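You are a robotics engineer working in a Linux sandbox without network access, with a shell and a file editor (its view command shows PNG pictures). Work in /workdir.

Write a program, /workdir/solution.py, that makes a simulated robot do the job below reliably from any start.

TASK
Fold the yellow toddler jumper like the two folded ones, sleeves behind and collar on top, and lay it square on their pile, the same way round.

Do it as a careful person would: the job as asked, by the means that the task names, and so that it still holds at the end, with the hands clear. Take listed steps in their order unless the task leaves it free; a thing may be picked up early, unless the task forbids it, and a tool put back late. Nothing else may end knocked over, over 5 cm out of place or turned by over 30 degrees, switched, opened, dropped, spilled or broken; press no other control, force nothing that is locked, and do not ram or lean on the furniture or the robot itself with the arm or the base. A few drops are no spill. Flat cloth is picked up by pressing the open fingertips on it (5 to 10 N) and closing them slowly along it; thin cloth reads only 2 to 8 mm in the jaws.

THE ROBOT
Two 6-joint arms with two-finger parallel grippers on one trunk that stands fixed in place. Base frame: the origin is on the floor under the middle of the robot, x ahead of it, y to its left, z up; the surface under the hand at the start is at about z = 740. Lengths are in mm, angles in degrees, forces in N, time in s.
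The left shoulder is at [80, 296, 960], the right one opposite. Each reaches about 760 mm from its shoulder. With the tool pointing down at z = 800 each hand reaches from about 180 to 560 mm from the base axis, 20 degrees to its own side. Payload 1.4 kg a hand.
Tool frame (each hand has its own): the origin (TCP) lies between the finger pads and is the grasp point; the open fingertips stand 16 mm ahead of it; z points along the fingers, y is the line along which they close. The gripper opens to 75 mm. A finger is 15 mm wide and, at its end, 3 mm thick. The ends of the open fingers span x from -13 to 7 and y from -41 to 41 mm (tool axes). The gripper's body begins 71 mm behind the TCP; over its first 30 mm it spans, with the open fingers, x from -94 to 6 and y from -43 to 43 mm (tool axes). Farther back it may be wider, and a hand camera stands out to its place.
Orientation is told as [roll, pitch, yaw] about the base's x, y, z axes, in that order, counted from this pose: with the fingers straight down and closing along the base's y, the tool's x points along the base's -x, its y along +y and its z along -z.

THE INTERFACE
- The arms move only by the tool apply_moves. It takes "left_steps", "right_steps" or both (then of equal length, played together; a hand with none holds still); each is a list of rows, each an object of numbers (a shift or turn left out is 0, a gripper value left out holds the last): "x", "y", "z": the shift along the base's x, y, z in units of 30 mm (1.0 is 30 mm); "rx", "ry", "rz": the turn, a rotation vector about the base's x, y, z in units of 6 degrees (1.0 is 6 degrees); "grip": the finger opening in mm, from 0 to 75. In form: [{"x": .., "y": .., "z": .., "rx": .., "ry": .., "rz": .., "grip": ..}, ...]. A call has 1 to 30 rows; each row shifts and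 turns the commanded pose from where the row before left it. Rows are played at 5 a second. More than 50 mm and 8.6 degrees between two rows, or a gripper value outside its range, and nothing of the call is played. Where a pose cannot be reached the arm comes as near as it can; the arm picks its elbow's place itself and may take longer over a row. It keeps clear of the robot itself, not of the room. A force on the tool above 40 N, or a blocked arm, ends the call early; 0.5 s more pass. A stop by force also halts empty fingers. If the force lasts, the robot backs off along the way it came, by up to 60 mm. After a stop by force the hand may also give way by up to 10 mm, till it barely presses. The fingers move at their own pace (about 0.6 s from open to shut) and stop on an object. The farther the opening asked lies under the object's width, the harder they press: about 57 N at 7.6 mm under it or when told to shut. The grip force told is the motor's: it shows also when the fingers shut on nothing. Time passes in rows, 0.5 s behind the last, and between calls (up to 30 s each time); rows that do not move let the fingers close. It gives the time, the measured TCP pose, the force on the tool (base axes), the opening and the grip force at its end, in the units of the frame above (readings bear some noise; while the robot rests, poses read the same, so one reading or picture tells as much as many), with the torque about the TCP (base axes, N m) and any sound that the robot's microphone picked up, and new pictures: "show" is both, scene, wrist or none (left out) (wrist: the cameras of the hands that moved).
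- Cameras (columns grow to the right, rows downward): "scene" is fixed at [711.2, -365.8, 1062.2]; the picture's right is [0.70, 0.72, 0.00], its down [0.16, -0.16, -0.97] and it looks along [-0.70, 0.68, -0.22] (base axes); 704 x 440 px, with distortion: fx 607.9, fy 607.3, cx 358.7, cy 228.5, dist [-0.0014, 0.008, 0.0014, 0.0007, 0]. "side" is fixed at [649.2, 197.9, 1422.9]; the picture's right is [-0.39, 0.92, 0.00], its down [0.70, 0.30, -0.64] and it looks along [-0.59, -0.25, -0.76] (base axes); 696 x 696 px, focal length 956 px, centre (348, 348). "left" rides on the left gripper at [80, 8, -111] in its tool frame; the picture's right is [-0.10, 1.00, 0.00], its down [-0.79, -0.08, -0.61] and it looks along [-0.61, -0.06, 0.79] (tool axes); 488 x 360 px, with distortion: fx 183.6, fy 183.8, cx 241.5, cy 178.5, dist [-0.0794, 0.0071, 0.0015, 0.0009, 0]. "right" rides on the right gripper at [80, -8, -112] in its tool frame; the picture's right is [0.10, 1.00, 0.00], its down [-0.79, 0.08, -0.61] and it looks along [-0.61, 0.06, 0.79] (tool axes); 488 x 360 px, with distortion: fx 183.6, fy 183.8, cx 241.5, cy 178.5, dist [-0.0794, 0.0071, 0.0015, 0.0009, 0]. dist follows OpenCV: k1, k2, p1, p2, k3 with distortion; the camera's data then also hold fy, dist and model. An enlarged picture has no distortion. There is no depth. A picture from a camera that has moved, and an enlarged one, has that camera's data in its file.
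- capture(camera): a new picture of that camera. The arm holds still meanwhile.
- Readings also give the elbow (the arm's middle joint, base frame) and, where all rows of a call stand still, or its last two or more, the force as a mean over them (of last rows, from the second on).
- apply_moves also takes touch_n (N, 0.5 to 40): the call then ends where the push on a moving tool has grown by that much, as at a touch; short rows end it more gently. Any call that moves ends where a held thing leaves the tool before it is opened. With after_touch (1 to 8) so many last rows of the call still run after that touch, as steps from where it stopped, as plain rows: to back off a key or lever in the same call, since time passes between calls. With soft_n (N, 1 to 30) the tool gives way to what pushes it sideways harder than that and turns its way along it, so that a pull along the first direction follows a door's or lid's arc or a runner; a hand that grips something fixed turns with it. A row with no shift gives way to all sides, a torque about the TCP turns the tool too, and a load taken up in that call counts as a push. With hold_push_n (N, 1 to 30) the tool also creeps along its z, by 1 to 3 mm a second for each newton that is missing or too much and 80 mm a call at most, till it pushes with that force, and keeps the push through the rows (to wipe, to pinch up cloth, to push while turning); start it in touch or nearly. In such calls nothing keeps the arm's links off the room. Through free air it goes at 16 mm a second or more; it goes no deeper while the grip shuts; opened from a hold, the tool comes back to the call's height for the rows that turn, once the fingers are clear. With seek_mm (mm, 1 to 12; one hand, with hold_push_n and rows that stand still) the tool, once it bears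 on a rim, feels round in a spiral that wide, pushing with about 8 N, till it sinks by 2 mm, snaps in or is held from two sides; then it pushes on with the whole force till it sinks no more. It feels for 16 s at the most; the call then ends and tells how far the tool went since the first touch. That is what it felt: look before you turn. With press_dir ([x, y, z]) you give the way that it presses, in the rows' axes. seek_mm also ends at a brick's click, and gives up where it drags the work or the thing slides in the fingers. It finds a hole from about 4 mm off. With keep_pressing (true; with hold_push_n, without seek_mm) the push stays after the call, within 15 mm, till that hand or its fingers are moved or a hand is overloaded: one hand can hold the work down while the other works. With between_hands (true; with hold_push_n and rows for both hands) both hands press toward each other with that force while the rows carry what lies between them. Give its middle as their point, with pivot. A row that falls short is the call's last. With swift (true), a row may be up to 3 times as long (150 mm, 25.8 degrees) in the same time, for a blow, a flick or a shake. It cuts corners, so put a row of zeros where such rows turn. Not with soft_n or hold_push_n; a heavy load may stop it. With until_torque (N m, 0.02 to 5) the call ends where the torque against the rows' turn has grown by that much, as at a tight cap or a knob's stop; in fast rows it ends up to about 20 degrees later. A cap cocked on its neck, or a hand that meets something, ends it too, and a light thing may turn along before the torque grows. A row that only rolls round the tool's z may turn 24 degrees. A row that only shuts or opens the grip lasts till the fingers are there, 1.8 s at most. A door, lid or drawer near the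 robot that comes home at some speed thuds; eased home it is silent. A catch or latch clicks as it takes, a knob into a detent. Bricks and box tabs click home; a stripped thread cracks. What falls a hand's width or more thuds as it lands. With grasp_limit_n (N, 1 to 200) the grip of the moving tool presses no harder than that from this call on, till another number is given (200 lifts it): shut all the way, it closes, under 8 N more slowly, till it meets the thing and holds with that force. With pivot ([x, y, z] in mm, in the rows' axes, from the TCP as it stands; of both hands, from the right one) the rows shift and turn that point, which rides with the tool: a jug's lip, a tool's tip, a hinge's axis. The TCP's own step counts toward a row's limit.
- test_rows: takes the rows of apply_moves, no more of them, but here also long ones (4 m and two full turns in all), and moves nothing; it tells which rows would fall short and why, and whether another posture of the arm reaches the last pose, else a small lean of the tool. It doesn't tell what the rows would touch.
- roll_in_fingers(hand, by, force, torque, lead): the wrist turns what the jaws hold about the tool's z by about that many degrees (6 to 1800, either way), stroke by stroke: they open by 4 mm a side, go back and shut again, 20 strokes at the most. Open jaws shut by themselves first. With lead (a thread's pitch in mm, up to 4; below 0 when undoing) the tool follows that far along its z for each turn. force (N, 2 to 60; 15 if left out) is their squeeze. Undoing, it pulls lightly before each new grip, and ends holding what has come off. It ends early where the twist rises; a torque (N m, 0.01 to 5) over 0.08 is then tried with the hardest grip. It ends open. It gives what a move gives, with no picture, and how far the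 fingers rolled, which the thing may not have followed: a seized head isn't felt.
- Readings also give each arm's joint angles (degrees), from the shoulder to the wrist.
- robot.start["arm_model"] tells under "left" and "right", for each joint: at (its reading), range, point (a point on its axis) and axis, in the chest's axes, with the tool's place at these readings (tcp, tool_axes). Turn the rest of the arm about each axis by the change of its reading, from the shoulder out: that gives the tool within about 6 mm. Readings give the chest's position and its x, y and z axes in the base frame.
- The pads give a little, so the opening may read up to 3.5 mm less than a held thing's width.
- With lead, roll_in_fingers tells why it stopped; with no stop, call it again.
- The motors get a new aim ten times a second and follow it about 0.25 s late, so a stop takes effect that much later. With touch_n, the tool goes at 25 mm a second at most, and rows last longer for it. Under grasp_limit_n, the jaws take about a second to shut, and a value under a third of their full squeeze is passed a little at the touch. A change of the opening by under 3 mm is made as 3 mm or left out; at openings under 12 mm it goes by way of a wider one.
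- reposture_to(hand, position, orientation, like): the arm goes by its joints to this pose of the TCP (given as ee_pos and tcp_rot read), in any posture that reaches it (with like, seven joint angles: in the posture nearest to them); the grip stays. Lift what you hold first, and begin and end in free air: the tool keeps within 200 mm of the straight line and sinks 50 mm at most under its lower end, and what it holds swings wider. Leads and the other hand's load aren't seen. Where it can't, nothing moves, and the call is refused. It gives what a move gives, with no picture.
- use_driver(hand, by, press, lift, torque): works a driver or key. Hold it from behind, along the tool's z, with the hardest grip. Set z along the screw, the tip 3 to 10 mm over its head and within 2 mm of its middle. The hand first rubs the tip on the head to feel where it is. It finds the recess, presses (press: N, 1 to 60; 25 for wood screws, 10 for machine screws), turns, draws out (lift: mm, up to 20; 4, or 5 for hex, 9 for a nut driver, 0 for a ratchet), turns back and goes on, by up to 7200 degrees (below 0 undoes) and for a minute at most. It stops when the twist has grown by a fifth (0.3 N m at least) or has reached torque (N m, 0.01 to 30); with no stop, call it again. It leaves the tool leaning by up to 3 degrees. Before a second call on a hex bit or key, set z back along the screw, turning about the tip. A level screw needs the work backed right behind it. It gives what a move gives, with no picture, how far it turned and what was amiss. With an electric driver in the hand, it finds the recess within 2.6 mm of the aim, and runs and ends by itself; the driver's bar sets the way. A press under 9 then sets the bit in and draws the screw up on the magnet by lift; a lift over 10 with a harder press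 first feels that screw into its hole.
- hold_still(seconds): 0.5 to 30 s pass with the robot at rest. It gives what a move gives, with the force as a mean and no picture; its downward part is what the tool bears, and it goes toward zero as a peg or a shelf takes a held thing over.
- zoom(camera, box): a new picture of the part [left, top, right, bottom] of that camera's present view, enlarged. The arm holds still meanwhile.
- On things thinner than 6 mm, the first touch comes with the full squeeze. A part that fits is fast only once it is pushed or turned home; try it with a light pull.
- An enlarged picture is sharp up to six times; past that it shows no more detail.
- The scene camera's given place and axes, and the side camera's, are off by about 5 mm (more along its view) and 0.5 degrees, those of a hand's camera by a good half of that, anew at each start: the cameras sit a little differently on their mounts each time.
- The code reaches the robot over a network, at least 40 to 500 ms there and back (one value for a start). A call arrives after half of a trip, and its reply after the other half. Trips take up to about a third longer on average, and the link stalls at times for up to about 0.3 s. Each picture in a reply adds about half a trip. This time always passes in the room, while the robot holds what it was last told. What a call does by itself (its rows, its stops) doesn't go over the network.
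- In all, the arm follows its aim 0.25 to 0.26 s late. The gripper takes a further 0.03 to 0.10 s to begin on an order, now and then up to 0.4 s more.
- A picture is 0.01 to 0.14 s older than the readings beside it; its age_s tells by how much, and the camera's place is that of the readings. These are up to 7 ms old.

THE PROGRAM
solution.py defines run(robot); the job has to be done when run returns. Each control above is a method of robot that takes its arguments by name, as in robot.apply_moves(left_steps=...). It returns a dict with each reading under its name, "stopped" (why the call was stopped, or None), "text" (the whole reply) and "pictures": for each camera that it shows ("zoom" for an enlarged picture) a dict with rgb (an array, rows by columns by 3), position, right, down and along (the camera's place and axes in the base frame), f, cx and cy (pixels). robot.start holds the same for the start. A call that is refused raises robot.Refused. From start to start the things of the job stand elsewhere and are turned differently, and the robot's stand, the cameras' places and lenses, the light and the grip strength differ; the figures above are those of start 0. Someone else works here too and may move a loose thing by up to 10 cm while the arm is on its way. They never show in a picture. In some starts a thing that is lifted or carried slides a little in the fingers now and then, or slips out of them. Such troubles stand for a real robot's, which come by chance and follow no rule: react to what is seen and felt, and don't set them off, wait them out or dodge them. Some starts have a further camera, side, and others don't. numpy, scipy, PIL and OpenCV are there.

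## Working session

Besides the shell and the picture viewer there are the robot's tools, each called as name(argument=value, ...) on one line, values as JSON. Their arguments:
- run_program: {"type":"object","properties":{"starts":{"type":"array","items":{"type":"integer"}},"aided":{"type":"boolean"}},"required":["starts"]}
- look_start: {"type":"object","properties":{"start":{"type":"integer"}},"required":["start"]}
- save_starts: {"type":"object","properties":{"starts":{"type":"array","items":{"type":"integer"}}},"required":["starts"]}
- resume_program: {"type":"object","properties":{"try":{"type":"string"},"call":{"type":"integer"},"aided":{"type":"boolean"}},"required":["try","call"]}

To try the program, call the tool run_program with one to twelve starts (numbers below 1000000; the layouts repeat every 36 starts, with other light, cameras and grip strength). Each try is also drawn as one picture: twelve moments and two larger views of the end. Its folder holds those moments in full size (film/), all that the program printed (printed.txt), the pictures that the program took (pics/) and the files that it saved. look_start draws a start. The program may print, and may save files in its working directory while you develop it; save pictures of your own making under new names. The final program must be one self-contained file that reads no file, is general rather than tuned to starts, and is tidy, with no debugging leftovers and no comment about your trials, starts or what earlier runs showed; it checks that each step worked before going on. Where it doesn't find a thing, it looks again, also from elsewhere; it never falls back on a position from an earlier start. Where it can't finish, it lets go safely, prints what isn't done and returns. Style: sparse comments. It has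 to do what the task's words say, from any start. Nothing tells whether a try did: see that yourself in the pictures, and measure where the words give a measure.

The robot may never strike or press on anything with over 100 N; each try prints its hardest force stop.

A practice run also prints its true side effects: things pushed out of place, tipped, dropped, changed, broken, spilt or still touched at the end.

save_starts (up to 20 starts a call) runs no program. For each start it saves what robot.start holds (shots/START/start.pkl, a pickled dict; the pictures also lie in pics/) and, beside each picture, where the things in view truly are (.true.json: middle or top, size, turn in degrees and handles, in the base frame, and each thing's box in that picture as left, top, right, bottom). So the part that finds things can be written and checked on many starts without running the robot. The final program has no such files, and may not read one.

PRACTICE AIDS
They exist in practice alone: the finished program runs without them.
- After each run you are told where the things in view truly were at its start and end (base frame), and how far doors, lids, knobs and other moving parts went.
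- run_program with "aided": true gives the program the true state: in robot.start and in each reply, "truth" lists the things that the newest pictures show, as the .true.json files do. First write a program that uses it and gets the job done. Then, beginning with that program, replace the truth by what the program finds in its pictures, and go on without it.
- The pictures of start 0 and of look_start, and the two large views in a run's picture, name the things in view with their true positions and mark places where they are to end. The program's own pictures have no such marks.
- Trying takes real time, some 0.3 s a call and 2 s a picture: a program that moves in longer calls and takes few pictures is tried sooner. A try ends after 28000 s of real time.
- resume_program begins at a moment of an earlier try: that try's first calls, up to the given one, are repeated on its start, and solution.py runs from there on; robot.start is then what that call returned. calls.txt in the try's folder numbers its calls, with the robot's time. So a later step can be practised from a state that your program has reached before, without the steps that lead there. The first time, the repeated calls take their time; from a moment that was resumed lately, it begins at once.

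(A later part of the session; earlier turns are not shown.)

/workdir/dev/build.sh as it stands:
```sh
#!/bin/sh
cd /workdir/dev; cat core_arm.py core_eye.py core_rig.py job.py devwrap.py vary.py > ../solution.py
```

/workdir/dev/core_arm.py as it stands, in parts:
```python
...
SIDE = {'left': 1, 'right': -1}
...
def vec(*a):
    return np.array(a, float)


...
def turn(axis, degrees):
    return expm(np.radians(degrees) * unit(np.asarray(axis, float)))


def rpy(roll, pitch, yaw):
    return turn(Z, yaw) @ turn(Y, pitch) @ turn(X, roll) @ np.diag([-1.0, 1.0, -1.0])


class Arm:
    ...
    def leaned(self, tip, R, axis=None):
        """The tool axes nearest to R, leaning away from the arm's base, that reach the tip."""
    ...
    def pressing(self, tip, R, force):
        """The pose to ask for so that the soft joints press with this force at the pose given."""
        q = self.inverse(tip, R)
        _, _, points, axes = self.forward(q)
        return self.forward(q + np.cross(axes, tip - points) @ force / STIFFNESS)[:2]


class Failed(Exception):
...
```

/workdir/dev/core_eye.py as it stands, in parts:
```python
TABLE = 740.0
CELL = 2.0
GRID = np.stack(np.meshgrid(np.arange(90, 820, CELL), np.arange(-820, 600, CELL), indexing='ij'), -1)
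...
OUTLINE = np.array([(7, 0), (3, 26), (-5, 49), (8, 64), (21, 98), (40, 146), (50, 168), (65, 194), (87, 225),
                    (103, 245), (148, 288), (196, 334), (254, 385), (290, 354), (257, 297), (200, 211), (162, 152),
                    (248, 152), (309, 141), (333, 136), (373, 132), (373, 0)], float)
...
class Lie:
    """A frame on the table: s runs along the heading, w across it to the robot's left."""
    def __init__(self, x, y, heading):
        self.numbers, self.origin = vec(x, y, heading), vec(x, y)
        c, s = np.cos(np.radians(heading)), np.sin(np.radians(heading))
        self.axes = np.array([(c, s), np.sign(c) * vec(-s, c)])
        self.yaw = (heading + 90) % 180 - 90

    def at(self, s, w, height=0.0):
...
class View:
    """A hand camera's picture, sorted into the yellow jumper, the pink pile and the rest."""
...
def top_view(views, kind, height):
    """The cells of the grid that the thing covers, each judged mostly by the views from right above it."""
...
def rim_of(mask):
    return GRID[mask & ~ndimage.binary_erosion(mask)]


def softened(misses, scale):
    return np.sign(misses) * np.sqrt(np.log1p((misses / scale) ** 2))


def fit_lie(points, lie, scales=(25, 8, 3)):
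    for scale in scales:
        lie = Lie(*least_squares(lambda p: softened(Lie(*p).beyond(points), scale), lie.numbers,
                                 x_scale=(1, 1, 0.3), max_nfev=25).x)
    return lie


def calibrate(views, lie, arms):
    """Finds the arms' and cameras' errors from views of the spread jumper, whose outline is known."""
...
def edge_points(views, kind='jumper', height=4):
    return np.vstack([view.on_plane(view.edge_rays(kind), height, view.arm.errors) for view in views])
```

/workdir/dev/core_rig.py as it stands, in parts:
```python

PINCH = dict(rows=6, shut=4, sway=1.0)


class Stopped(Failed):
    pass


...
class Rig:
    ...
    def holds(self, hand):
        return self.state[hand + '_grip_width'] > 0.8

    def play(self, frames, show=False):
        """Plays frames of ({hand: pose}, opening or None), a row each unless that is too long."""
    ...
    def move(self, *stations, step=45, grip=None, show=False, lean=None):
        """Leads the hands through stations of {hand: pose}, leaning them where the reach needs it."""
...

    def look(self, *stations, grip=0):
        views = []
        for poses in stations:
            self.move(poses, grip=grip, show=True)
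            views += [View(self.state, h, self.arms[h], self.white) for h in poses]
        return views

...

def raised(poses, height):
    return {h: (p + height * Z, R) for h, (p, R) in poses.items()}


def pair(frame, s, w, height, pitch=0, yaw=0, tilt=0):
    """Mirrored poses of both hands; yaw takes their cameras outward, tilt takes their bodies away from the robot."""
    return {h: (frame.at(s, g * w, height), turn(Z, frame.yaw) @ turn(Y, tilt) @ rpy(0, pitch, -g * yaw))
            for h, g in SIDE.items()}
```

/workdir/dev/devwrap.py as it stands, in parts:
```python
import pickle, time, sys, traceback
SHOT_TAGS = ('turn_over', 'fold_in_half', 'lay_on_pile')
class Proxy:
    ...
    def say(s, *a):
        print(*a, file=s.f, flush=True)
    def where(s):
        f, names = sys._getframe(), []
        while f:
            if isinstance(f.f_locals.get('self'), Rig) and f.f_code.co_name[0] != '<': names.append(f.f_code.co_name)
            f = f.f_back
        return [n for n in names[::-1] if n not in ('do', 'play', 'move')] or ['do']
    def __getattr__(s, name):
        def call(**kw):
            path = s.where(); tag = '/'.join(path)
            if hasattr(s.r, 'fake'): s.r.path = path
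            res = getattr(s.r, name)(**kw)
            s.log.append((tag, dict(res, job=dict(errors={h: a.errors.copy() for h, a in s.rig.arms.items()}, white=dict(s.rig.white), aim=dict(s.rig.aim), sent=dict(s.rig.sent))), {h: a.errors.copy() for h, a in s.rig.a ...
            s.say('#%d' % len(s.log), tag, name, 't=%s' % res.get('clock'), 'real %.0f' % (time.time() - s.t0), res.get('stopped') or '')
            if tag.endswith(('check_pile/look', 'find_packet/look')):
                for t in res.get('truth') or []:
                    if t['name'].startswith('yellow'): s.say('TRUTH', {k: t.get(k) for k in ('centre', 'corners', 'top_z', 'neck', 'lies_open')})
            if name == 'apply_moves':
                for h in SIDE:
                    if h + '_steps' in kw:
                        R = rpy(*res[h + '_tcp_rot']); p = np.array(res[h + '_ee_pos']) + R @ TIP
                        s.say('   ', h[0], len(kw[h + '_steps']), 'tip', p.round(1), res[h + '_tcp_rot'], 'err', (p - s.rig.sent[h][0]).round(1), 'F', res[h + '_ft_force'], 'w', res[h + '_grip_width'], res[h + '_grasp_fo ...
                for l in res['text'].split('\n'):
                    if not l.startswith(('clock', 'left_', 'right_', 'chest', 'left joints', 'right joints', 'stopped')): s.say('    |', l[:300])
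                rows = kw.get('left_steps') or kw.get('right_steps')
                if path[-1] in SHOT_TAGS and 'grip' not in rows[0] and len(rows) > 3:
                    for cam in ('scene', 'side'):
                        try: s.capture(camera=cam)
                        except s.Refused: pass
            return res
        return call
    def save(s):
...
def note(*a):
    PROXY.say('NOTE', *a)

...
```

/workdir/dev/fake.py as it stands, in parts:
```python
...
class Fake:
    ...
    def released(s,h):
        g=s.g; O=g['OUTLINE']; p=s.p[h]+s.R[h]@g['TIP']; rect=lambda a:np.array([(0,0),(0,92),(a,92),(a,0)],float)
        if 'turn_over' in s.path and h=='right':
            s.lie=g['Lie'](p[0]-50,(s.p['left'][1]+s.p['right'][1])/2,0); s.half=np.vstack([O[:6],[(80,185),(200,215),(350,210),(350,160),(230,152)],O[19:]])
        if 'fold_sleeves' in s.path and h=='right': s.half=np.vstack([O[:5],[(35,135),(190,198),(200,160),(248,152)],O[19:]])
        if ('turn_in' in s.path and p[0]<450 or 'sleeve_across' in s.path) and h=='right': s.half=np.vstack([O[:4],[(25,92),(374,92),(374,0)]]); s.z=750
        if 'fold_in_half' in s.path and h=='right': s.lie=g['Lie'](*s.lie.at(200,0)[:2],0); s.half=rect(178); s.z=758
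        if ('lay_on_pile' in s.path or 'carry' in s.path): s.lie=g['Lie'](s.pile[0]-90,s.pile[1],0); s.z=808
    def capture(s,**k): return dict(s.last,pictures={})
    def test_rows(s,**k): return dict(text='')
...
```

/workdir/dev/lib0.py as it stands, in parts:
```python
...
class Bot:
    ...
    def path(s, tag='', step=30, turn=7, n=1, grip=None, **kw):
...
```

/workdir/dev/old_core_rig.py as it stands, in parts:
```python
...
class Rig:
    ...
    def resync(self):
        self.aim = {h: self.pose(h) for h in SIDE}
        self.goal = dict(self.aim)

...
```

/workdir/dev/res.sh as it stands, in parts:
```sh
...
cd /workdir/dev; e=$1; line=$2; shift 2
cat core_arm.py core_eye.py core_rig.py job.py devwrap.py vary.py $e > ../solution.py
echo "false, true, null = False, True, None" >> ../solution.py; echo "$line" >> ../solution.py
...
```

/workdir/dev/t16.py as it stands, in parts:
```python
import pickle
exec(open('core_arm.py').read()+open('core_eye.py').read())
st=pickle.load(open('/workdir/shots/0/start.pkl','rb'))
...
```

```bash
cd /workdir/dev; cp job.py job_018.py; cp core_rig.py core_rig_018.py; cp core_eye.py core_eye_018.py
python3 - <<'E'
s=open('core_eye.py').read()
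s=s.replace("""        self.yaw = (heading + 90) % 180 - 90
""","""        self.heading, self.yaw = heading, (heading + 90) % 180 - 90
        self.lean = -np.r_[self.axes[1], 0]    # turning about this takes a hand's body toward the robot
""")
open('core_eye.py','w').write(s)
s=open('core_rig.py').read()
s=s.replace("""PINCH = dict(rows=6, shut=4, sway=1.0)


class Stopped""","""class Stopped""").lstrip('\n')
a=s.index("    def look(self"); b=s.index("def raised")
s='\n\n'+s[:a]+'''    def look(self, *stations, grip=0, lean=None):
        views = []
        for poses in stations:
            with suppress(Stopped):
                self.move(poses, grip=grip, show=True, lean=lean)
                views += [View(self.state, h, self.arms[h], self.white) for h in poses]
        return views

    def pinch(self, spots, opening, force, lean):
        """Presses the open fingertips on the cloth at {hand: pose}, closes them slowly and lifts a little."""
        def frame(lift, share, sway=0):
            poses = {}
            for h, (p, R) in spots.items():
                lowest = min((R @ vec(x, 0, 0))[2] for x in (-6, 8))
                poses[h] = self.arms[h].pressing(p + (lift - lowest) * Z + sway * R[:, 1], R, -share * force * Z)
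            return poses
        self.move(raised(spots, 30), grip=opening, lean=lean)
        self.play([(frame(*a), opening) for a in ((15, 0), (8, 0), (3, 0), (0, 0.25), (0, 0.6), (0, 1))])
        with suppress(Dropped):
            self.play([(frame(0, 1, (-1) ** i), w) for i, w in enumerate([*np.linspace(opening, 13, 6)[1:], 0, 0, 0, 0])])
        with suppress(Dropped):
            self.play([(frame(*a), 0) for a in ((0, 0.5), (0, 0), (8, 0), (18, 0))])
        return all(self.holds(h) for h in spots)

    def let_go(self, hands, opening, away):
        """Opens the fingers and draws back; the y of away counts toward each hand's own side."""
        self.play([({h: self.aim[h] for h in hands}, opening)] * 2)
        self.move({h: (self.aim[h][0] + away * (1, SIDE[h], 1), self.aim[h][1]) for h in hands}, step=30)


'''+s[b:]
s=s.replace("return self.state[hand + '_grip_width'] > 0.8","return 0.8 < self.state[hand + '_grip_width'] < 20")
open('core_rig.py','w').write(s)
E
cat > job.py <<'E'


FOLD = 90                       # half the width of the folded jumper
WORK = Lie(246, -39, 12)        # where it is folded; turned so that the right wrist can take the finished fold
PILE_TOP = 51
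STOP = None
FLIP = dict(half=122, far=465, end=45)
SIDES = dict(s=178, shift=-5, roll=20, top=52, last=2, limit=14, bite=27, opening=32)
PRE = dict(angle=25, top=(38, 143))
HALF = dict(w=70, over=38)
CARRY = dict(tilt=8, bite=35, opening=56, force=5, skew=31, held=-76, end=30, drop=14, w=52)


def top_edge(w):
    """How far below the collar's top the shoulder line runs at this distance from the middle."""
    return np.interp(w, OUTLINE[:13, 1], OUTLINE[:13, 0])


class Box:
    """The rectangle that fits a patch of the grid best; its frame starts in the middle of the near edge."""

    def __init__(self, mask):
        points, rim = GRID[mask], rim_of(mask)
        corners = cv2.boxPoints(cv2.minAreaRect(points.astype(np.float32)))
        dx, dy = corners[1] - corners[0]
        yaw = (np.degrees(np.arctan2(dy, dx)) + 45) % 90 - 45
        beyond = lambda p: np.max(abs(Lie(*p[:3]).own(rim)) - p[3:] / 2, axis=1)
        first = np.r_[points.mean(0), yaw, 3.46 * Lie(0, 0, yaw).own(points).std(0)]
        p = least_squares(lambda p: softened(beyond(p), 3), first).x
        self.centre, self.length, self.width = Lie(*p[:3]), p[3] + CELL, p[4] + CELL
        self.frame = Lie(*self.centre.at(-self.length / 2, 0)[:2], p[2])
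        self.sticks_out = beyond(p).max()

    def __str__(self):
        return 'middle %s yaw %.1f size %.0f x %.0f out %.0f' % (self.centre.origin.round(), self.centre.yaw, self.length, self.width, self.sticks_out)


def fit_body(mask, heading):
    """The jumper's frame from its shoulders and its hem, and how badly they fit."""
    rough, rim = Lie(0, 0, heading), rim_of(mask)
    top, hem = np.percentile(rough.own(GRID[mask])[:, 0], (0.1, 99.5))
    s, w = rough.own(rim).T

    def misses(p):
        own = Lie(*p[:3]).own(rim[(s < top + 32) | (s > hem - 25)])
        own[:, 0] -= (p[3] - 373) * (own[:, 0] > 200)
        return Lie(0, 0, 0).beyond(own)
    p = np.r_[rough.at(top + 2, w[s < top + 20].mean())[:2], heading, hem - top]
    for scale in (8, 3):
        p = least_squares(lambda p: softened(misses(p), scale), p, x_scale=(1, 1, 0.3, 1), max_nfev=25).x
    note('body', p.round(1), 'miss %.1f %.1f' % tuple(np.percentile(abs(misses(p)), (50, 80))))
    return Lie(*p[:3]), max(np.median(abs(misses(p))), abs(p[3] - 365) / 8)


class Job(Rig):
    def park(self, hand):
        return {hand: (vec(340, SIDE[hand] * 255, 910), rpy(0, 0, -SIDE[hand] * 30))}

    def survey(self, height):
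        """Maps the jumper from above; height is that of its edges over the table."""
        stations = [pair(Lie(0, 0, 0), *a) for a in ((330, 125, 205), (470, 200, 190), (530, 115, 170, -10, 25))]
        views = self.look(*stations[::1 if self.aim['left'][0][0] < 440 else -1])
        self.mask, self.height = top_view(views, 'jumper', height), height
        if self.mask.sum() * CELL ** 2 < 15000:
            views += self.look(*[pair(Lie(0, 0, 0), 430, 250, 260, 0, yaw) for yaw in (-40, 40)])
            self.mask = top_view(views, 'jumper', height)
        if self.mask.sum() * CELL ** 2 < 15000:
            raise Failed('the jumper is not to be seen')
        return views

    def edge(self, hand, s, span=7):
        """How far the jumper reaches out on this hand's side, about s below the collar's top."""
        own = self.lie.own(GRID[self.mask])
        return (SIDE[hand] * own[abs(own[:, 0] - s) < span, 1]).max(initial=0)

    def unmoved(self, views):
        points = edge_points(views, height=self.height) if views else []
        if len(points): note('moved?', len(points), np.percentile(cKDTree(rim_of(self.mask)).query(points)[0], (50, 75, 90)).round(1))
        return len(points) > 10 and np.percentile(cKDTree(rim_of(self.mask)).query(points)[0], 75) < 30

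    def take(self, spots, opening, force, lean):
        """Pinches the cloth at {hand: pose}, provided that it still lies as it was mapped."""
        spots = {h: (p, self.arms[h].leaned(p, R, lean)) for h, (p, R) in spots.items()}
        idle = {h: self.park(h)[h] for h in SIDE if h not in spots}
        if not self.unmoved(self.look({**idle, **raised(spots, 70)}, grip=opening, lean=lean)):
            raise Stopped('the jumper has moved')
        for attempt in range(3):
            held = self.pinch(spots, opening, force + attempt, lean)
            note('pinch', attempt, [self.state[h + '_grip_width'] for h in spots])
            if held:
                return
            self.let_go(spots, opening, 20 * Z)
        raise Stopped('the fingers closed on nothing')

    def set_down(self):
        """Lowers what the hands hold, opens them and lifts them clear."""
        holding = [h for h in SIDE if self.holds(h) and self.aim[h][0][2] > TABLE + 90]
        with suppress(Failed):
            if holding:
                self.move({h: (np.r_[self.aim[h][0][:2], TABLE + 90], self.aim[h][1]) for h in holding}, step=25)
        with suppress(Failed):
            self.play([({h: self.reading_aim(h) for h in SIDE}, 36)] * 2)
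        with suppress(Failed):
            self.move({h: (np.r_[p[:2], max(p[2], TABLE + 140)], R) for h, (p, R) in self.aim.items()})

    def reading_aim(self, h):
        return self.aim[h]

    def attempt(self, step):
        """Runs a step that may be cut short; the next look tells how far it got."""
        try:
            step()
        except Stopped as stop:
            note('STOP', stop)
            print(f'{step.__name__} was cut short: {stop}')
            self.set_down()

    def find_jumper(self):
        """Finds the spread jumper, and the errors of arms and cameras from its outline."""
        for attempt in range(3):
            views = self.survey(2)
            line = Lie(0, np.clip(GRID[self.mask][:, 1].mean(), -50, 50), 0)
            views += self.look(*[pair(line, *a) for a in (
                (365, 135, 160, -30, 0), (280, 200, 100, 10, -30), (400, 200, 100, -30, 45),
                (400, 170, 100, 0, 90), (540, 125, 150, -40, 90), (600, 120, 110, -40, 0))])
            middle = GRID[top_view(views, 'jumper', 2)].mean(0)
            lie = fit_lie(edge_points(views), Lie(*middle + (185, 0), 180))
            self.lie, miss = calibrate(views, lie, list(self.arms.values()))
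            self.mask = top_view(views, 'jumper', 2)
            note('jumper', self.lie.numbers.round(1), 'miss %.1f' % miss, len(views), [np.degrees(a.errors[:6]).round(1) for a in self.arms.values()])
            if miss < 2.5:
                return views
        raise Failed('the jumper does not lie spread out')

    def refit(self):
        """Maps the jumper again, and follows it if it has shifted."""
        self.survey(4)
        lie, miss = fit_body(self.mask, self.lie.heading)
        if miss > 5:
            raise Failed('the jumper lies rumpled')
        if np.linalg.norm(lie.origin - self.lie.origin) > 12:
            self.lie = lie

    def sleeves_in(self):
        """Turns each outspread sleeve over, so that it lies along the side."""
        hands = [h for h in SIDE if self.edge(h, 240, 60) > 280]
        angle, spot = PRE['angle'], vec(236, 355)
        across = vec(-np.sin(np.radians(angle)), np.cos(np.radians(angle)))
        r = (spot - PRE['top']) @ across - 14

        def at(place, height, tilt=0):
            return {h: pose for h, pose in pair(self.lie, *place, height, 0, angle, tilt).items() if h in hands}
        self.take(at(spot, 1), 34, 6, -Y)
        middle = spot - (r + 14) * across
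        self.move(*[at(middle + r * c * across, 14 + r * s, min(a / 5, 20)) for a, c, s in arc(0.85)], step=30)
        self.move(at(middle - (r + 2) * across, 15, 20), grip=34)
        last = middle - (r + 12) * across
        self.move(at(last, 22, 20), at(last - (10, 0), 50, 20), at(last - (70, 0), 100), step=30)

    def turn_over(self):
        """Lifts the jumper by its shoulders and lays it down toward the robot, on its face."""
        w, far, end = (FLIP[k] for k in ('half', 'far', 'end'))
        s = top_edge(w) + 13
        self.take(pair(self.lie, s, w, 1, -38, 65), 36, 6, -Y)
        x, y = self.lie.at(s, 0)[:2]
        self.lie = WORK
        self.move(*[pair(Lie(0, y, 0), min(x + dx, 710), w, z, -40, 65) for dx, z in ((25, 80), (90, 190), (130, 300), (130, 390))],
                  step=35, lean=-Y)

        def lead(*stations, **options):
            self.move(*[pair(WORK, s, w, *rest) for s, *rest in stations], lean=WORK.lean, **options)
        lead((far - 20, 395, -40, 65), (far, 385, -40, 65), step=35)
        lead((far, 360, -40, 65), (far - 40, 325, -40, 65), (far - 130, 270, -40, 65), (end + 160, 175, -40, 65),
             (end + 80, 85, -33, 75), step=25)
        lead((end + 20, 30, -25, 88), (end, 12, -25, 88), step=25)
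        lead((end - 1, 13, -25, 88), grip=30)
        lead((end - 15, 13, -25, 88), (end - 32, 22, -25, 88), (end - 25, 80, -25, 88), step=15)

    def turn_in(self, hand, s, edge, last):
        """Gathers the edge at (s, edge) and turns it over to the place last."""
        g, lie, roll, opening = SIDE[hand], self.lie, SIDES['roll'], SIDES['opening']

        def pose(place, height, roll=0):
            return {hand: (lie.at(place[0], g * place[1], height), turn(Z, lie.yaw) @ turn(X, g * roll) @ rpy(0, 0, 0))}
        note('turn in', hand, np.r_[s, edge, last].round())
        held = vec(s, edge - SIDES['bite'])
        self.take(pose(held + (0, opening / 2), 1), opening, 6, lie.lean)
        middle, r = (held + last) / 2, (held - last) / 2
        rise = min(0.88 * np.linalg.norm(r), SIDES['top'] - 16)
        way = [pose(middle + r * c, 16 + rise * np.sin(np.radians(a)), roll * a / 180) for a, c, _ in arc(0.85)]
        for part in ((way[:2], way[2:3], way[3:4], way[4:]) if WATCH and edge > 150 else (way,)):
            self.move(*part, step=18, lean=lie.lean)
        self.move(pose(last - (0, 2), 17, roll), grip=32, lean=lie.lean)
        self.move(pose(last - (0, 20), 20, roll), pose(last - (0, 40), 32, roll), pose(last - (0, 20), 90),
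                  pose((last[0], 120), 170), step=40, lean=lie.lean)

    def widest(self, hand):
        return max((self.edge(hand, s), s) for s in range(30, 350, 10))

    def sides_in(self):
        """Turns the sides with the sleeves onto the back, or tucks in what still stands out."""
        for hand in SIDE:
            s = SIDES['s']
            edge = self.edge(hand, s)
            if edge > 150:
                self.turn_in(hand, s, edge, vec(s + SIDES['shift'], SIDES['last'] + 0.3 * (192 - edge)))
            else:
                edge, s = self.widest(hand)
                if edge > FOLD + SIDES['limit']:
                    self.turn_in(hand, s, edge, vec(s, 2 * FOLD + 3 - edge))
            self.mask = self.mask

    def fold_in_half(self):
        """Lays the shoulders beyond the hem, so that the collar comes up on top."""
        box, w = Box(self.mask), HALF['w']
        frame = box.frame
        own = frame.own(GRID[self.mask])
        first = 12 + np.mean([own[abs(own[:, 1] - g * w) < 8, 0].min() for g in SIDE.values()])
        hem = np.median([own[abs(own[:, 1] - v) < 4, 0].max() for v in range(-60, 61, 10)])
        note('strip', box, 'first %.0f hem %.0f' % (first, hem))
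        r = (hem - 12 - top_edge(w) + HALF['over'] - first) / 2
        self.move(pair(frame, first + 40, 110, 120, -25, 70), grip=36)
        self.take(pair(frame, first, w, 1, -33, 88), 36, 7, frame.lean)
        self.move(*[pair(frame, first + r - r * c, w, 8 + a / 9 + r * s, -33 - a / 26, 88 - a / 22) for a, c, s in arc(0.88)],
                  step=25, lean=frame.lean)
        self.let_go(SIDE, 30, vec(0, 25, 70))

    def find_pile(self, views):
        """Measures the pile from above, beginning where these views show it."""
        for x, y in ((400, -400), (330, -600), (480, -550)):
            if top_view(views, 'pile', 45).sum() * CELL ** 2 > 6000:
                break
            views = self.look({'right': (vec(x, y, TABLE + 250), rpy(0, 0, -30))})
        for attempt in range(3):
            mask = top_view(views, 'pile', 40)
            if not mask.any():
                break
            middle = GRID[mask].mean(0)
            views = self.look(*[{'right': (np.r_[middle + shift, TABLE + z], rpy(0, 0, yaw))}
                                for shift, z, yaw in (((-20, 20), 230, 0), ((-50, 50), 150, -30))])
            mask = top_view(views, 'pile', 40)
            if mask.any():
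                box = Box(mask)
                note('pile', box)
                if max(abs(box.length - 175), abs(box.width - 175)) < 25 and np.linalg.norm(box.centre.origin - middle) < 60:
                    return box
        raise Failed('the pile is not to be seen')

    def lay_on_pile(self):
        """Clamps the fold along the fingers' long edges, carries the jumper hanging and draws it onto the pile."""
        V, arm, packet = CARRY, self.arms['right'], Box(self.mask)
        note('packet', packet)
        tilt, bite, skew, wide = V['tilt'], V['bite'], V['skew'], V['opening']

        def at(frame, s, height, tilt, opening=0, skew=skew):
            R = turn(Z, frame.yaw) @ turn(Y, -tilt) @ turn(X, skew) @ rpy(0, 0, -90)
            return {'right': (frame.at(s, V['w'], height) - opening / 2 * R[:, 1], R)}

        def press(height, share, opening):
            return {'right': arm.pressing(*at(f, bite, height, tilt, opening)['right'], -share * V['force'] * Z)}, opening
        f, g = packet.frame, self.pile.centre
        self.move({**self.park('left'), **at(f, bite, 120, tilt + 15, wide)}, grip=wide, lean=f.lean)
        if not self.unmoved(self.look(at(f, bite, 55, tilt, wide), grip=wide, lean=f.lean)):
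            raise Stopped('the jumper has moved')
        self.play([press(z, k, wide) for z, k in ((42, 0), (32, 0), (23, 0.1), (16, 0.3), (13, 0.6), (12, 1), (12, 1))])
        with suppress(Dropped):
            self.play([press(12, 1, w) for w in (*np.linspace(wide, 13, 8)[1:], 0, 0, 0)], show=True)
        note('clamp', self.state['right_grip_width'], self.aim['right'][0].round())
        if not self.holds('right'):
            raise Stopped('the fingers closed on nothing')
        self.move(at(f, bite + 5, 45, 20), at(f, bite + 40, 120, 35), at(f, bite + 50, 235, 40, 0, 28), step=25, lean=f.lean)
        self.move(at(g, 120, 228, 40, 0, 28), step=30, lean=g.lean, show=True)
        self.move(at(g, 114, 196, 40, 0, 28), at(g, 68, 178, 40, 0, 28), at(g, 20, 148, 40, 0, 29), step=15, lean=g.lean)
        held, end, low = V['held'], V['end'], PILE_TOP + V['drop']
        self.move(at(g, -28, 108, 35), at(g, held + 12, 76, end), at(g, held, low, end), step=15, lean=g.lean, show=True)
        self.play([(at(g, held, low + w * np.sin(np.radians(end)), end, w), w) for w in (18, 30, 45, 60)])
        self.move(at(g, held, 140, end, 60), step=15, lean=g.lean)

    def check_pile(self):
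        middle = self.pile.centre.origin
        views = self.look(*[{'right': (np.r_[middle + shift, TABLE + z], rpy(0, 0, yaw))}
                            for shift, z, yaw in (((-10, 20), 250, 0), ((90, 20), 200, -20))], grip=75)
        box = Box(top_view(views, 'jumper', 68))
        note('on pile', box, 'off', (box.centre.origin - middle).round())

    def do(self):
        first_views = self.find_jumper()
        for _ in range(3):
            self.attempt(self.sleeves_in)
            self.refit()
            if all(self.edge(h, 240, 60) <= 280 for h in SIDE):
                break
        else:
            raise Failed('the sleeves could not be turned in')
        for _ in range(3):
            self.attempt(self.turn_over)
            if self.lie is WORK:
                break
            self.refit()
        else:
            raise Failed('the shoulders could not be picked up')
        self.survey(5)
        self.lie, miss = fit_body(self.mask, WORK.heading)
        widths = lambda: note('widths', [[int(self.edge(h, s)) for s in (40, 100, 160, 200, 260, 310, 345)] for h in SIDE])
        widths()
        for _ in range(2):
            self.attempt(self.sides_in)
            self.survey(8)
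            widths()
            if all(self.widest(h)[0] <= FOLD + SIDES['limit'] for h in SIDE):
                break
        if STOP == 'sides':
            return
        for _ in range(3):
            self.attempt(self.fold_in_half)
            self.survey(18)
            if Box(self.mask).length < 260:
                break
        else:
            raise Failed('it could not be folded in half')
        self.move(self.park('left'))
        self.pile = self.find_pile(first_views)
        self.attempt(self.lay_on_pile)
        self.check_pile()


def arc(flat):
    """Stations of a half circle that is flattened to this share at its top: (degrees, along, up)."""
    for a in (25, 55, 90, 125, 155, 180):
        k = 1 - (1 - flat) * np.sin(np.radians(a))
        yield a, k * np.cos(np.radians(a)), k * np.sin(np.radians(a))
E
python3 - <<'E'
s=open('/workdir/dev/devwrap.py').read()
s=s.replace("SHOT_TAGS = ('turn_over', 'fold_in_half', 'lay_on_pile')","SHOT_TAGS = ('lay_on_pile',)\nWATCH = True")
s=s.replace("if n not in ('do', 'play', 'move')]","if n not in ('do', 'play', 'move', 'attempt', 'lead', 'refit')]")
s=s.replace("""            return res
        return call""","""                if WATCH and path[-1] == 'turn_in' and not hasattr(s.r, 'fake'):
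                    h = 'left' if 'left_steps' in kw else 'right'; o = 'left' if h == 'right' else 'right'
                    pic = [r for t, r, e in s.log if o in r.get('pictures', {})][-1]['pictures'][o]
                    d = s.rig.lie.at(200, SIDE[h] * 85, 20) - pic['position']; z = d @ pic['along']
                    u, v = pic['cx'] + pic['f'] * (d @ pic['right']) / z, pic['cy'] + pic['f'] * (d @ pic['down']) / z
                    u, v = np.clip(u, 110, 377), np.clip(v, 85, 274)
                    try: s.zoom(camera=o, box=[int(u - 110), int(v - 85), int(u + 110), int(v + 85)])
                    except s.Refused as e: s.say('refused', e)
            return res
        return call""")
s=s.replace("('check_pile/look', 'find_packet/look')","('check_pile/look', 'survey/look')")
open('/workdir/dev/devwrap.py','w').write(s)
E
cat > vary.py <<'E'

def vary(start):
    if start is None: return
    k = start % 12
    SIDES.update(((dict(), dict(bite=19, opening=26, last=-5), dict(roll=5))[k % 3]))
    CARRY.update((dict(), dict(bite=27, opening=50), dict(end=45, drop=10, held=-80), dict(skew=33, force=4, tilt=15))[k % 4])
    note('variant', SIDES, CARRY)
E
sed -n 80,120p fake.py
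```

```text
        if 'fold_in_half' in s.path and h=='right': s.lie=g['Lie'](*s.lie.at(200,0)[:2],0); s.half=rect(178); s.z=758
        if ('lay_on_pile' in s.path or 'carry' in s.path): s.lie=g['Lie'](s.pile[0]-90,s.pile[1],0); s.z=808
    def capture(s,**k): return dict(s.last,pictures={})
    def test_rows(s,**k): return dict(text='')
for i in map(int,sys.argv[1:]):
    g={}; exec(src,g); f=Fake(i,g); print('start',i); g['run'](f); print('  time',round(f.t),'calls',f.n)
    if os.environ.get('V'): os.system('grep NOTE log.txt')
```

```bash
cd /workdir/dev; python3 - <<'E'
s=open('job.py').read()
a=s.index("    def unmoved"); b=s.index("    def take")
s=s[:a]+'''    def unmoved(self, poses, opening, lean):
        """Goes to these poses over the jumper and tells whether its edges there still lie as mapped."""
        views = self.look({**{h: self.park(h)[h] for h in SIDE}, **poses}, grip=opening, lean=lean)
        points = edge_points(views, height=self.height) if views else np.zeros((0, 2))
        points = points[cKDTree([p[:2] for p, _ in poses.values()]).query(points)[0] < 160]
        if len(points): note('moved?', len(points), np.percentile(cKDTree(rim_of(self.mask)).query(points)[0], (50, 75, 90)).round(1))
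        return len(points) > 5 and np.percentile(cKDTree(rim_of(self.mask)).query(points)[0], 75) < 30

'''+s[b:]
s=s.replace("""        idle = {h: self.park(h)[h] for h in SIDE if h not in spots}
        if not self.unmoved(self.look({**idle, **raised(spots, 70)}, grip=opening, lean=lean)):""","""        if not self.unmoved(raised(spots, 70), opening, lean):""")
s=s.replace("if not self.unmoved(self.look(at(f, bite, 55, tilt, wide), grip=wide, lean=f.lean)):","if not self.unmoved(at(f, bite, 60, tilt, wide), wide, f.lean):")
s=s.replace("            self.mask = self.mask\n","")
s=s.replace("""{h: self.reading_aim(h) for h in SIDE}""","dict(self.aim)").replace("""    def reading_aim(self, h):
        return self.aim[h]

""","")
open('job.py','w').write(s)
s=open('fake.py').read()
a=s.index("        if 'turn_over' in s.path"); b=s.index("    def capture")
s=s[:a]+"""        if 'turn_over' in s.path and h=='right':
            s.lie=g['WORK']; s.half=np.vstack([O[:6],[(80,170),(178,200),(330,150),(330,134)],O[20:]])
        if 'sleeves_in' in s.path and h=='right': s.half=np.vstack([O[:5],[(35,135),(190,198),(200,160),(248,152)],O[19:]])
        if 'turn_in' in s.path and h=='right': s.half=np.vstack([O[:4],[(25,92),(360,92),(360,0)]]); s.z=750
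        if 'fold_in_half' in s.path and h=='right': s.lie=g['Lie'](*s.lie.at(200,0)[:2],s.lie.heading); s.half=rect(190); s.z=758
        if ('lay_on_pile' in s.path or 'carry' in s.path): s.lie=g['Lie'](s.pile[0]-90,s.pile[1],0); s.z=808
"""+s[b:]
open('fake.py','w').write(s)
E
./build.sh; V=1 python3 fake.py 12; python3 fake.py 15 16 20 21 22 23 13 14 17 18 19
```

```text
NOTE variant {'s': 178, 'shift': -5, 'roll': 20, 'top': 52, 'last': 2, 'limit': 14, 'bite': 27, 'opening': 32} {'tilt': 8, 'bite': 35, 'opening': 56, 'force': 5, 'skew': 31, 'held': -76, 'end': 30, 'drop': 14, 'w': 52}
NOTE jumper [650.4  50.2 180. ] miss 0.3 18 [array([ 0.1,  0. , -0.3,  0.3,  0. ,  0. ]), array([ 0.1,  0.1, -0.4,  0.4, -0. ,  0. ])]
NOTE moved? 100 [1.6 2.  2.5]
NOTE pinch 0 [4, 4]
NOTE body [648.7  49.6 179.9 369.4] miss 0.7 1.3
NOTE moved? 97 [1.9 2.3 2.6]
NOTE pinch 0 [4, 4]
NOTE body [247.6 -37.9  12.  368.6] miss 0.6 1.0
NOTE widths [[147, 175, 195, 193, 173, 156, 132], [148, 177, 196, 192, 172, 156, 132]]
NOTE turn in left [178. 199. 173.  -0.]
NOTE moved? 53 [1.5 1.8 2.2]
NOTE pinch 0 [4]
NOTE turn in right [178. 199. 173.  -0.]
NOTE moved? 44 [1.3 1.7 2.1]
NOTE pinch 0 [4]
NOTE widths [[90, 90, 90, 89, 89, 89, 89], [93, 92, 91, 90, 90, 90, 90]]
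NOTE strip middle [425.  -1.] yaw 12.1 size 357 x 181 out 10 first 17 hem 357
NOTE moved? 112 [1.5 2.  2.8]
NOTE pinch 0 [4, 4]
NOTE pile middle [ 405. -454.] yaw 0.2 size 188 x 188 out 3
NOTE packet middle [535.  23.] yaw 12.0 size 189 x 182 out 2
NOTE moved? 42 [2.9 3.3 3.5]
NOTE clamp 4 [452.  44. 722.]
NOTE on pile middle [ 408. -453.] yaw 0.1 size 190 x 185 out 2 off [3. 0.]
start 12
  hands close 71 ['sides_in', 'turn_in'] [411.  -9. 769.] [ 337. -257.  925.]
  hands close 68 ['sides_in', 'turn_in'] [412. -11. 770.] [ 337. -257.  925.]
  hands close 19 ['sides_in', 'turn_in'] [389. 115. 925.] [ 337. -257.  925.]
  hands close 75 ['sides_in', 'turn_in'] [337. 257. 925.] [411.   4. 771.]
  hands close 40 ['sides_in', 'turn_in'] [337. 257. 925.] [ 439. -121.  925.]
  time 179 calls 86
start 15
  hands close 71 ['sides_in', 'turn_in'] [411.  -9. 768.] [ 337. -257.  925.]
  hands close 68 ['sides_in', 'turn_in'] [411. -11. 769.] [ 337. -257.  925.]
  hands close 19 ['sides_in', 'turn_in'] [389. 115. 925.] [ 337. -257.  925.]
  hands close 75 ['sides_in', 'turn_in'] [337. 257. 925.] [411.   4. 771.]
  hands close 40 ['sides_in', 'turn_in'] [337. 257. 925.] [ 439. -121.  925.]
  time 183 calls 86
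start 16
  hands close 61 ['sides_in', 'turn_in'] [412. -16. 768.] [ 337. -257.  925.]
  hands close 58 ['sides_in', 'turn_in'] [412. -18. 769.] [ 337. -257.  925.]
  hands close 14 ['sides_in', 'turn_in'] [389. 115. 925.] [ 337. -257.  925.]
  hands close 70 ['sides_in', 'turn_in'] [337. 257. 925.] [410.   8. 769.]
  hands close 68 ['sides_in', 'turn_in'] [337. 257. 925.] [410.  10. 770.]
  hands close 35 ['sides_in', 'turn_in'] [337. 257. 925.] [ 439. -121.  925.]
  time 179 calls 86
start 20
  time 177 calls 86
start 21
  hands close 71 ['sides_in', 'turn_in'] [411.  -9. 769.] [ 337. -257.  925.]
  hands close 68 ['sides_in', 'turn_in'] [411. -11. 769.] [ 337. -257.  925.]
  hands close 18 ['sides_in', 'turn_in'] [389. 115. 925.] [ 337. -257.  925.]
  hands close 75 ['sides_in', 'turn_in'] [337. 257. 925.] [411.   4. 770.]
  hands close 40 ['sides_in', 'turn_in'] [337. 257. 925.] [ 439. -121.  925.]
  time 178 calls 86
start 22
  hands close 61 ['sides_in', 'turn_in'] [412. -16. 768.] [ 337. -257.  925.]
  hands close 58 ['sides_in', 'turn_in'] [412. -18. 769.] [ 337. -257.  925.]
  hands close 15 ['sides_in', 'turn_in'] [389. 115. 925.] [ 337. -257.  925.]
  hands close 70 ['sides_in', 'turn_in'] [337. 257. 925.] [410.   9. 770.]
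  hands close 68 ['sides_in', 'turn_in'] [337. 257. 925.] [409.  11. 771.]
  hands close 34 ['sides_in', 'turn_in'] [337. 257. 925.] [ 439. -121.  925.]
  time 181 calls 86
start 23
  time 178 calls 86
start 13
  hands close 61 ['sides_in', 'turn_in'] [412. -16. 768.] [ 337. -257.  925.]
  hands close 58 ['sides_in', 'turn_in'] [412. -18. 769.] [ 337. -257.  925.]
  hands close 14 ['sides_in', 'turn_in'] [389. 115. 925.] [ 337. -257.  925.]
  hands close 69 ['sides_in', 'turn_in'] [337. 257. 925.] [410.   9. 770.]
  hands close 68 ['sides_in', 'turn_in'] [337. 257. 925.] [409.  11. 771.]
  hands close 34 ['sides_in', 'turn_in'] [337. 257. 925.] [ 439. -121.  925.]
  time 181 calls 86
start 14
  time 178 calls 86
start 17
  time 177 calls 86
start 18
  hands close 70 ['sides_in', 'turn_in'] [412.  -9. 769.] [ 337. -257.  925.]
  hands close 67 ['sides_in', 'turn_in'] [412. -11. 769.] [ 337. -257.  925.]
  hands close 18 ['sides_in', 'turn_in'] [389. 115. 925.] [ 337. -257.  925.]
  hands close 75 ['sides_in', 'turn_in'] [337. 257. 925.] [411.   4. 771.]
  hands close 40 ['sides_in', 'turn_in'] [337. 257. 925.] [ 439. -121.  925.]
  time 182 calls 86
start 19
  hands close 61 ['sides_in', 'turn_in'] [412. -16. 768.] [ 337. -257.  925.]
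  hands close 58 ['sides_in', 'turn_in'] [412. -18. 769.] [ 337. -257.  925.]
  hands close 15 ['sides_in', 'turn_in'] [389. 115. 925.] [ 337. -257.  925.]
  hands close 69 ['sides_in', 'turn_in'] [337. 257. 925.] [410.   9. 770.]
  hands close 68 ['sides_in', 'turn_in'] [337. 257. 925.] [409.  11. 770.]
  hands close 34 ['sides_in', 'turn_in'] [337. 257. 925.] [ 439. -120.  925.]
  time 181 calls 86
```

```bash
cd /workdir/dev; sed -i 's/vec(340, SIDE\[hand\] \* 255, 910), rpy(0, 0, -SIDE\[hand\] \* 30)/vec(330, SIDE[hand] * 285, 910), rpy(0, 0, -SIDE[hand] * 10)/' job.py; ./build.sh; python3 fake.py 12 13 14 | sort | uniq -c
```

```text
      1   hands close 63 ['sides_in', 'turn_in'] [389. 115. 925.] [ 327. -286.  925.]
      1   hands close 70 ['sides_in', 'turn_in'] [389. 115. 925.] [ 327. -286.  925.]
      2   time 178 calls 86
      1   time 181 calls 86
      1 start 12
      1 start 13
      1 start 14
```

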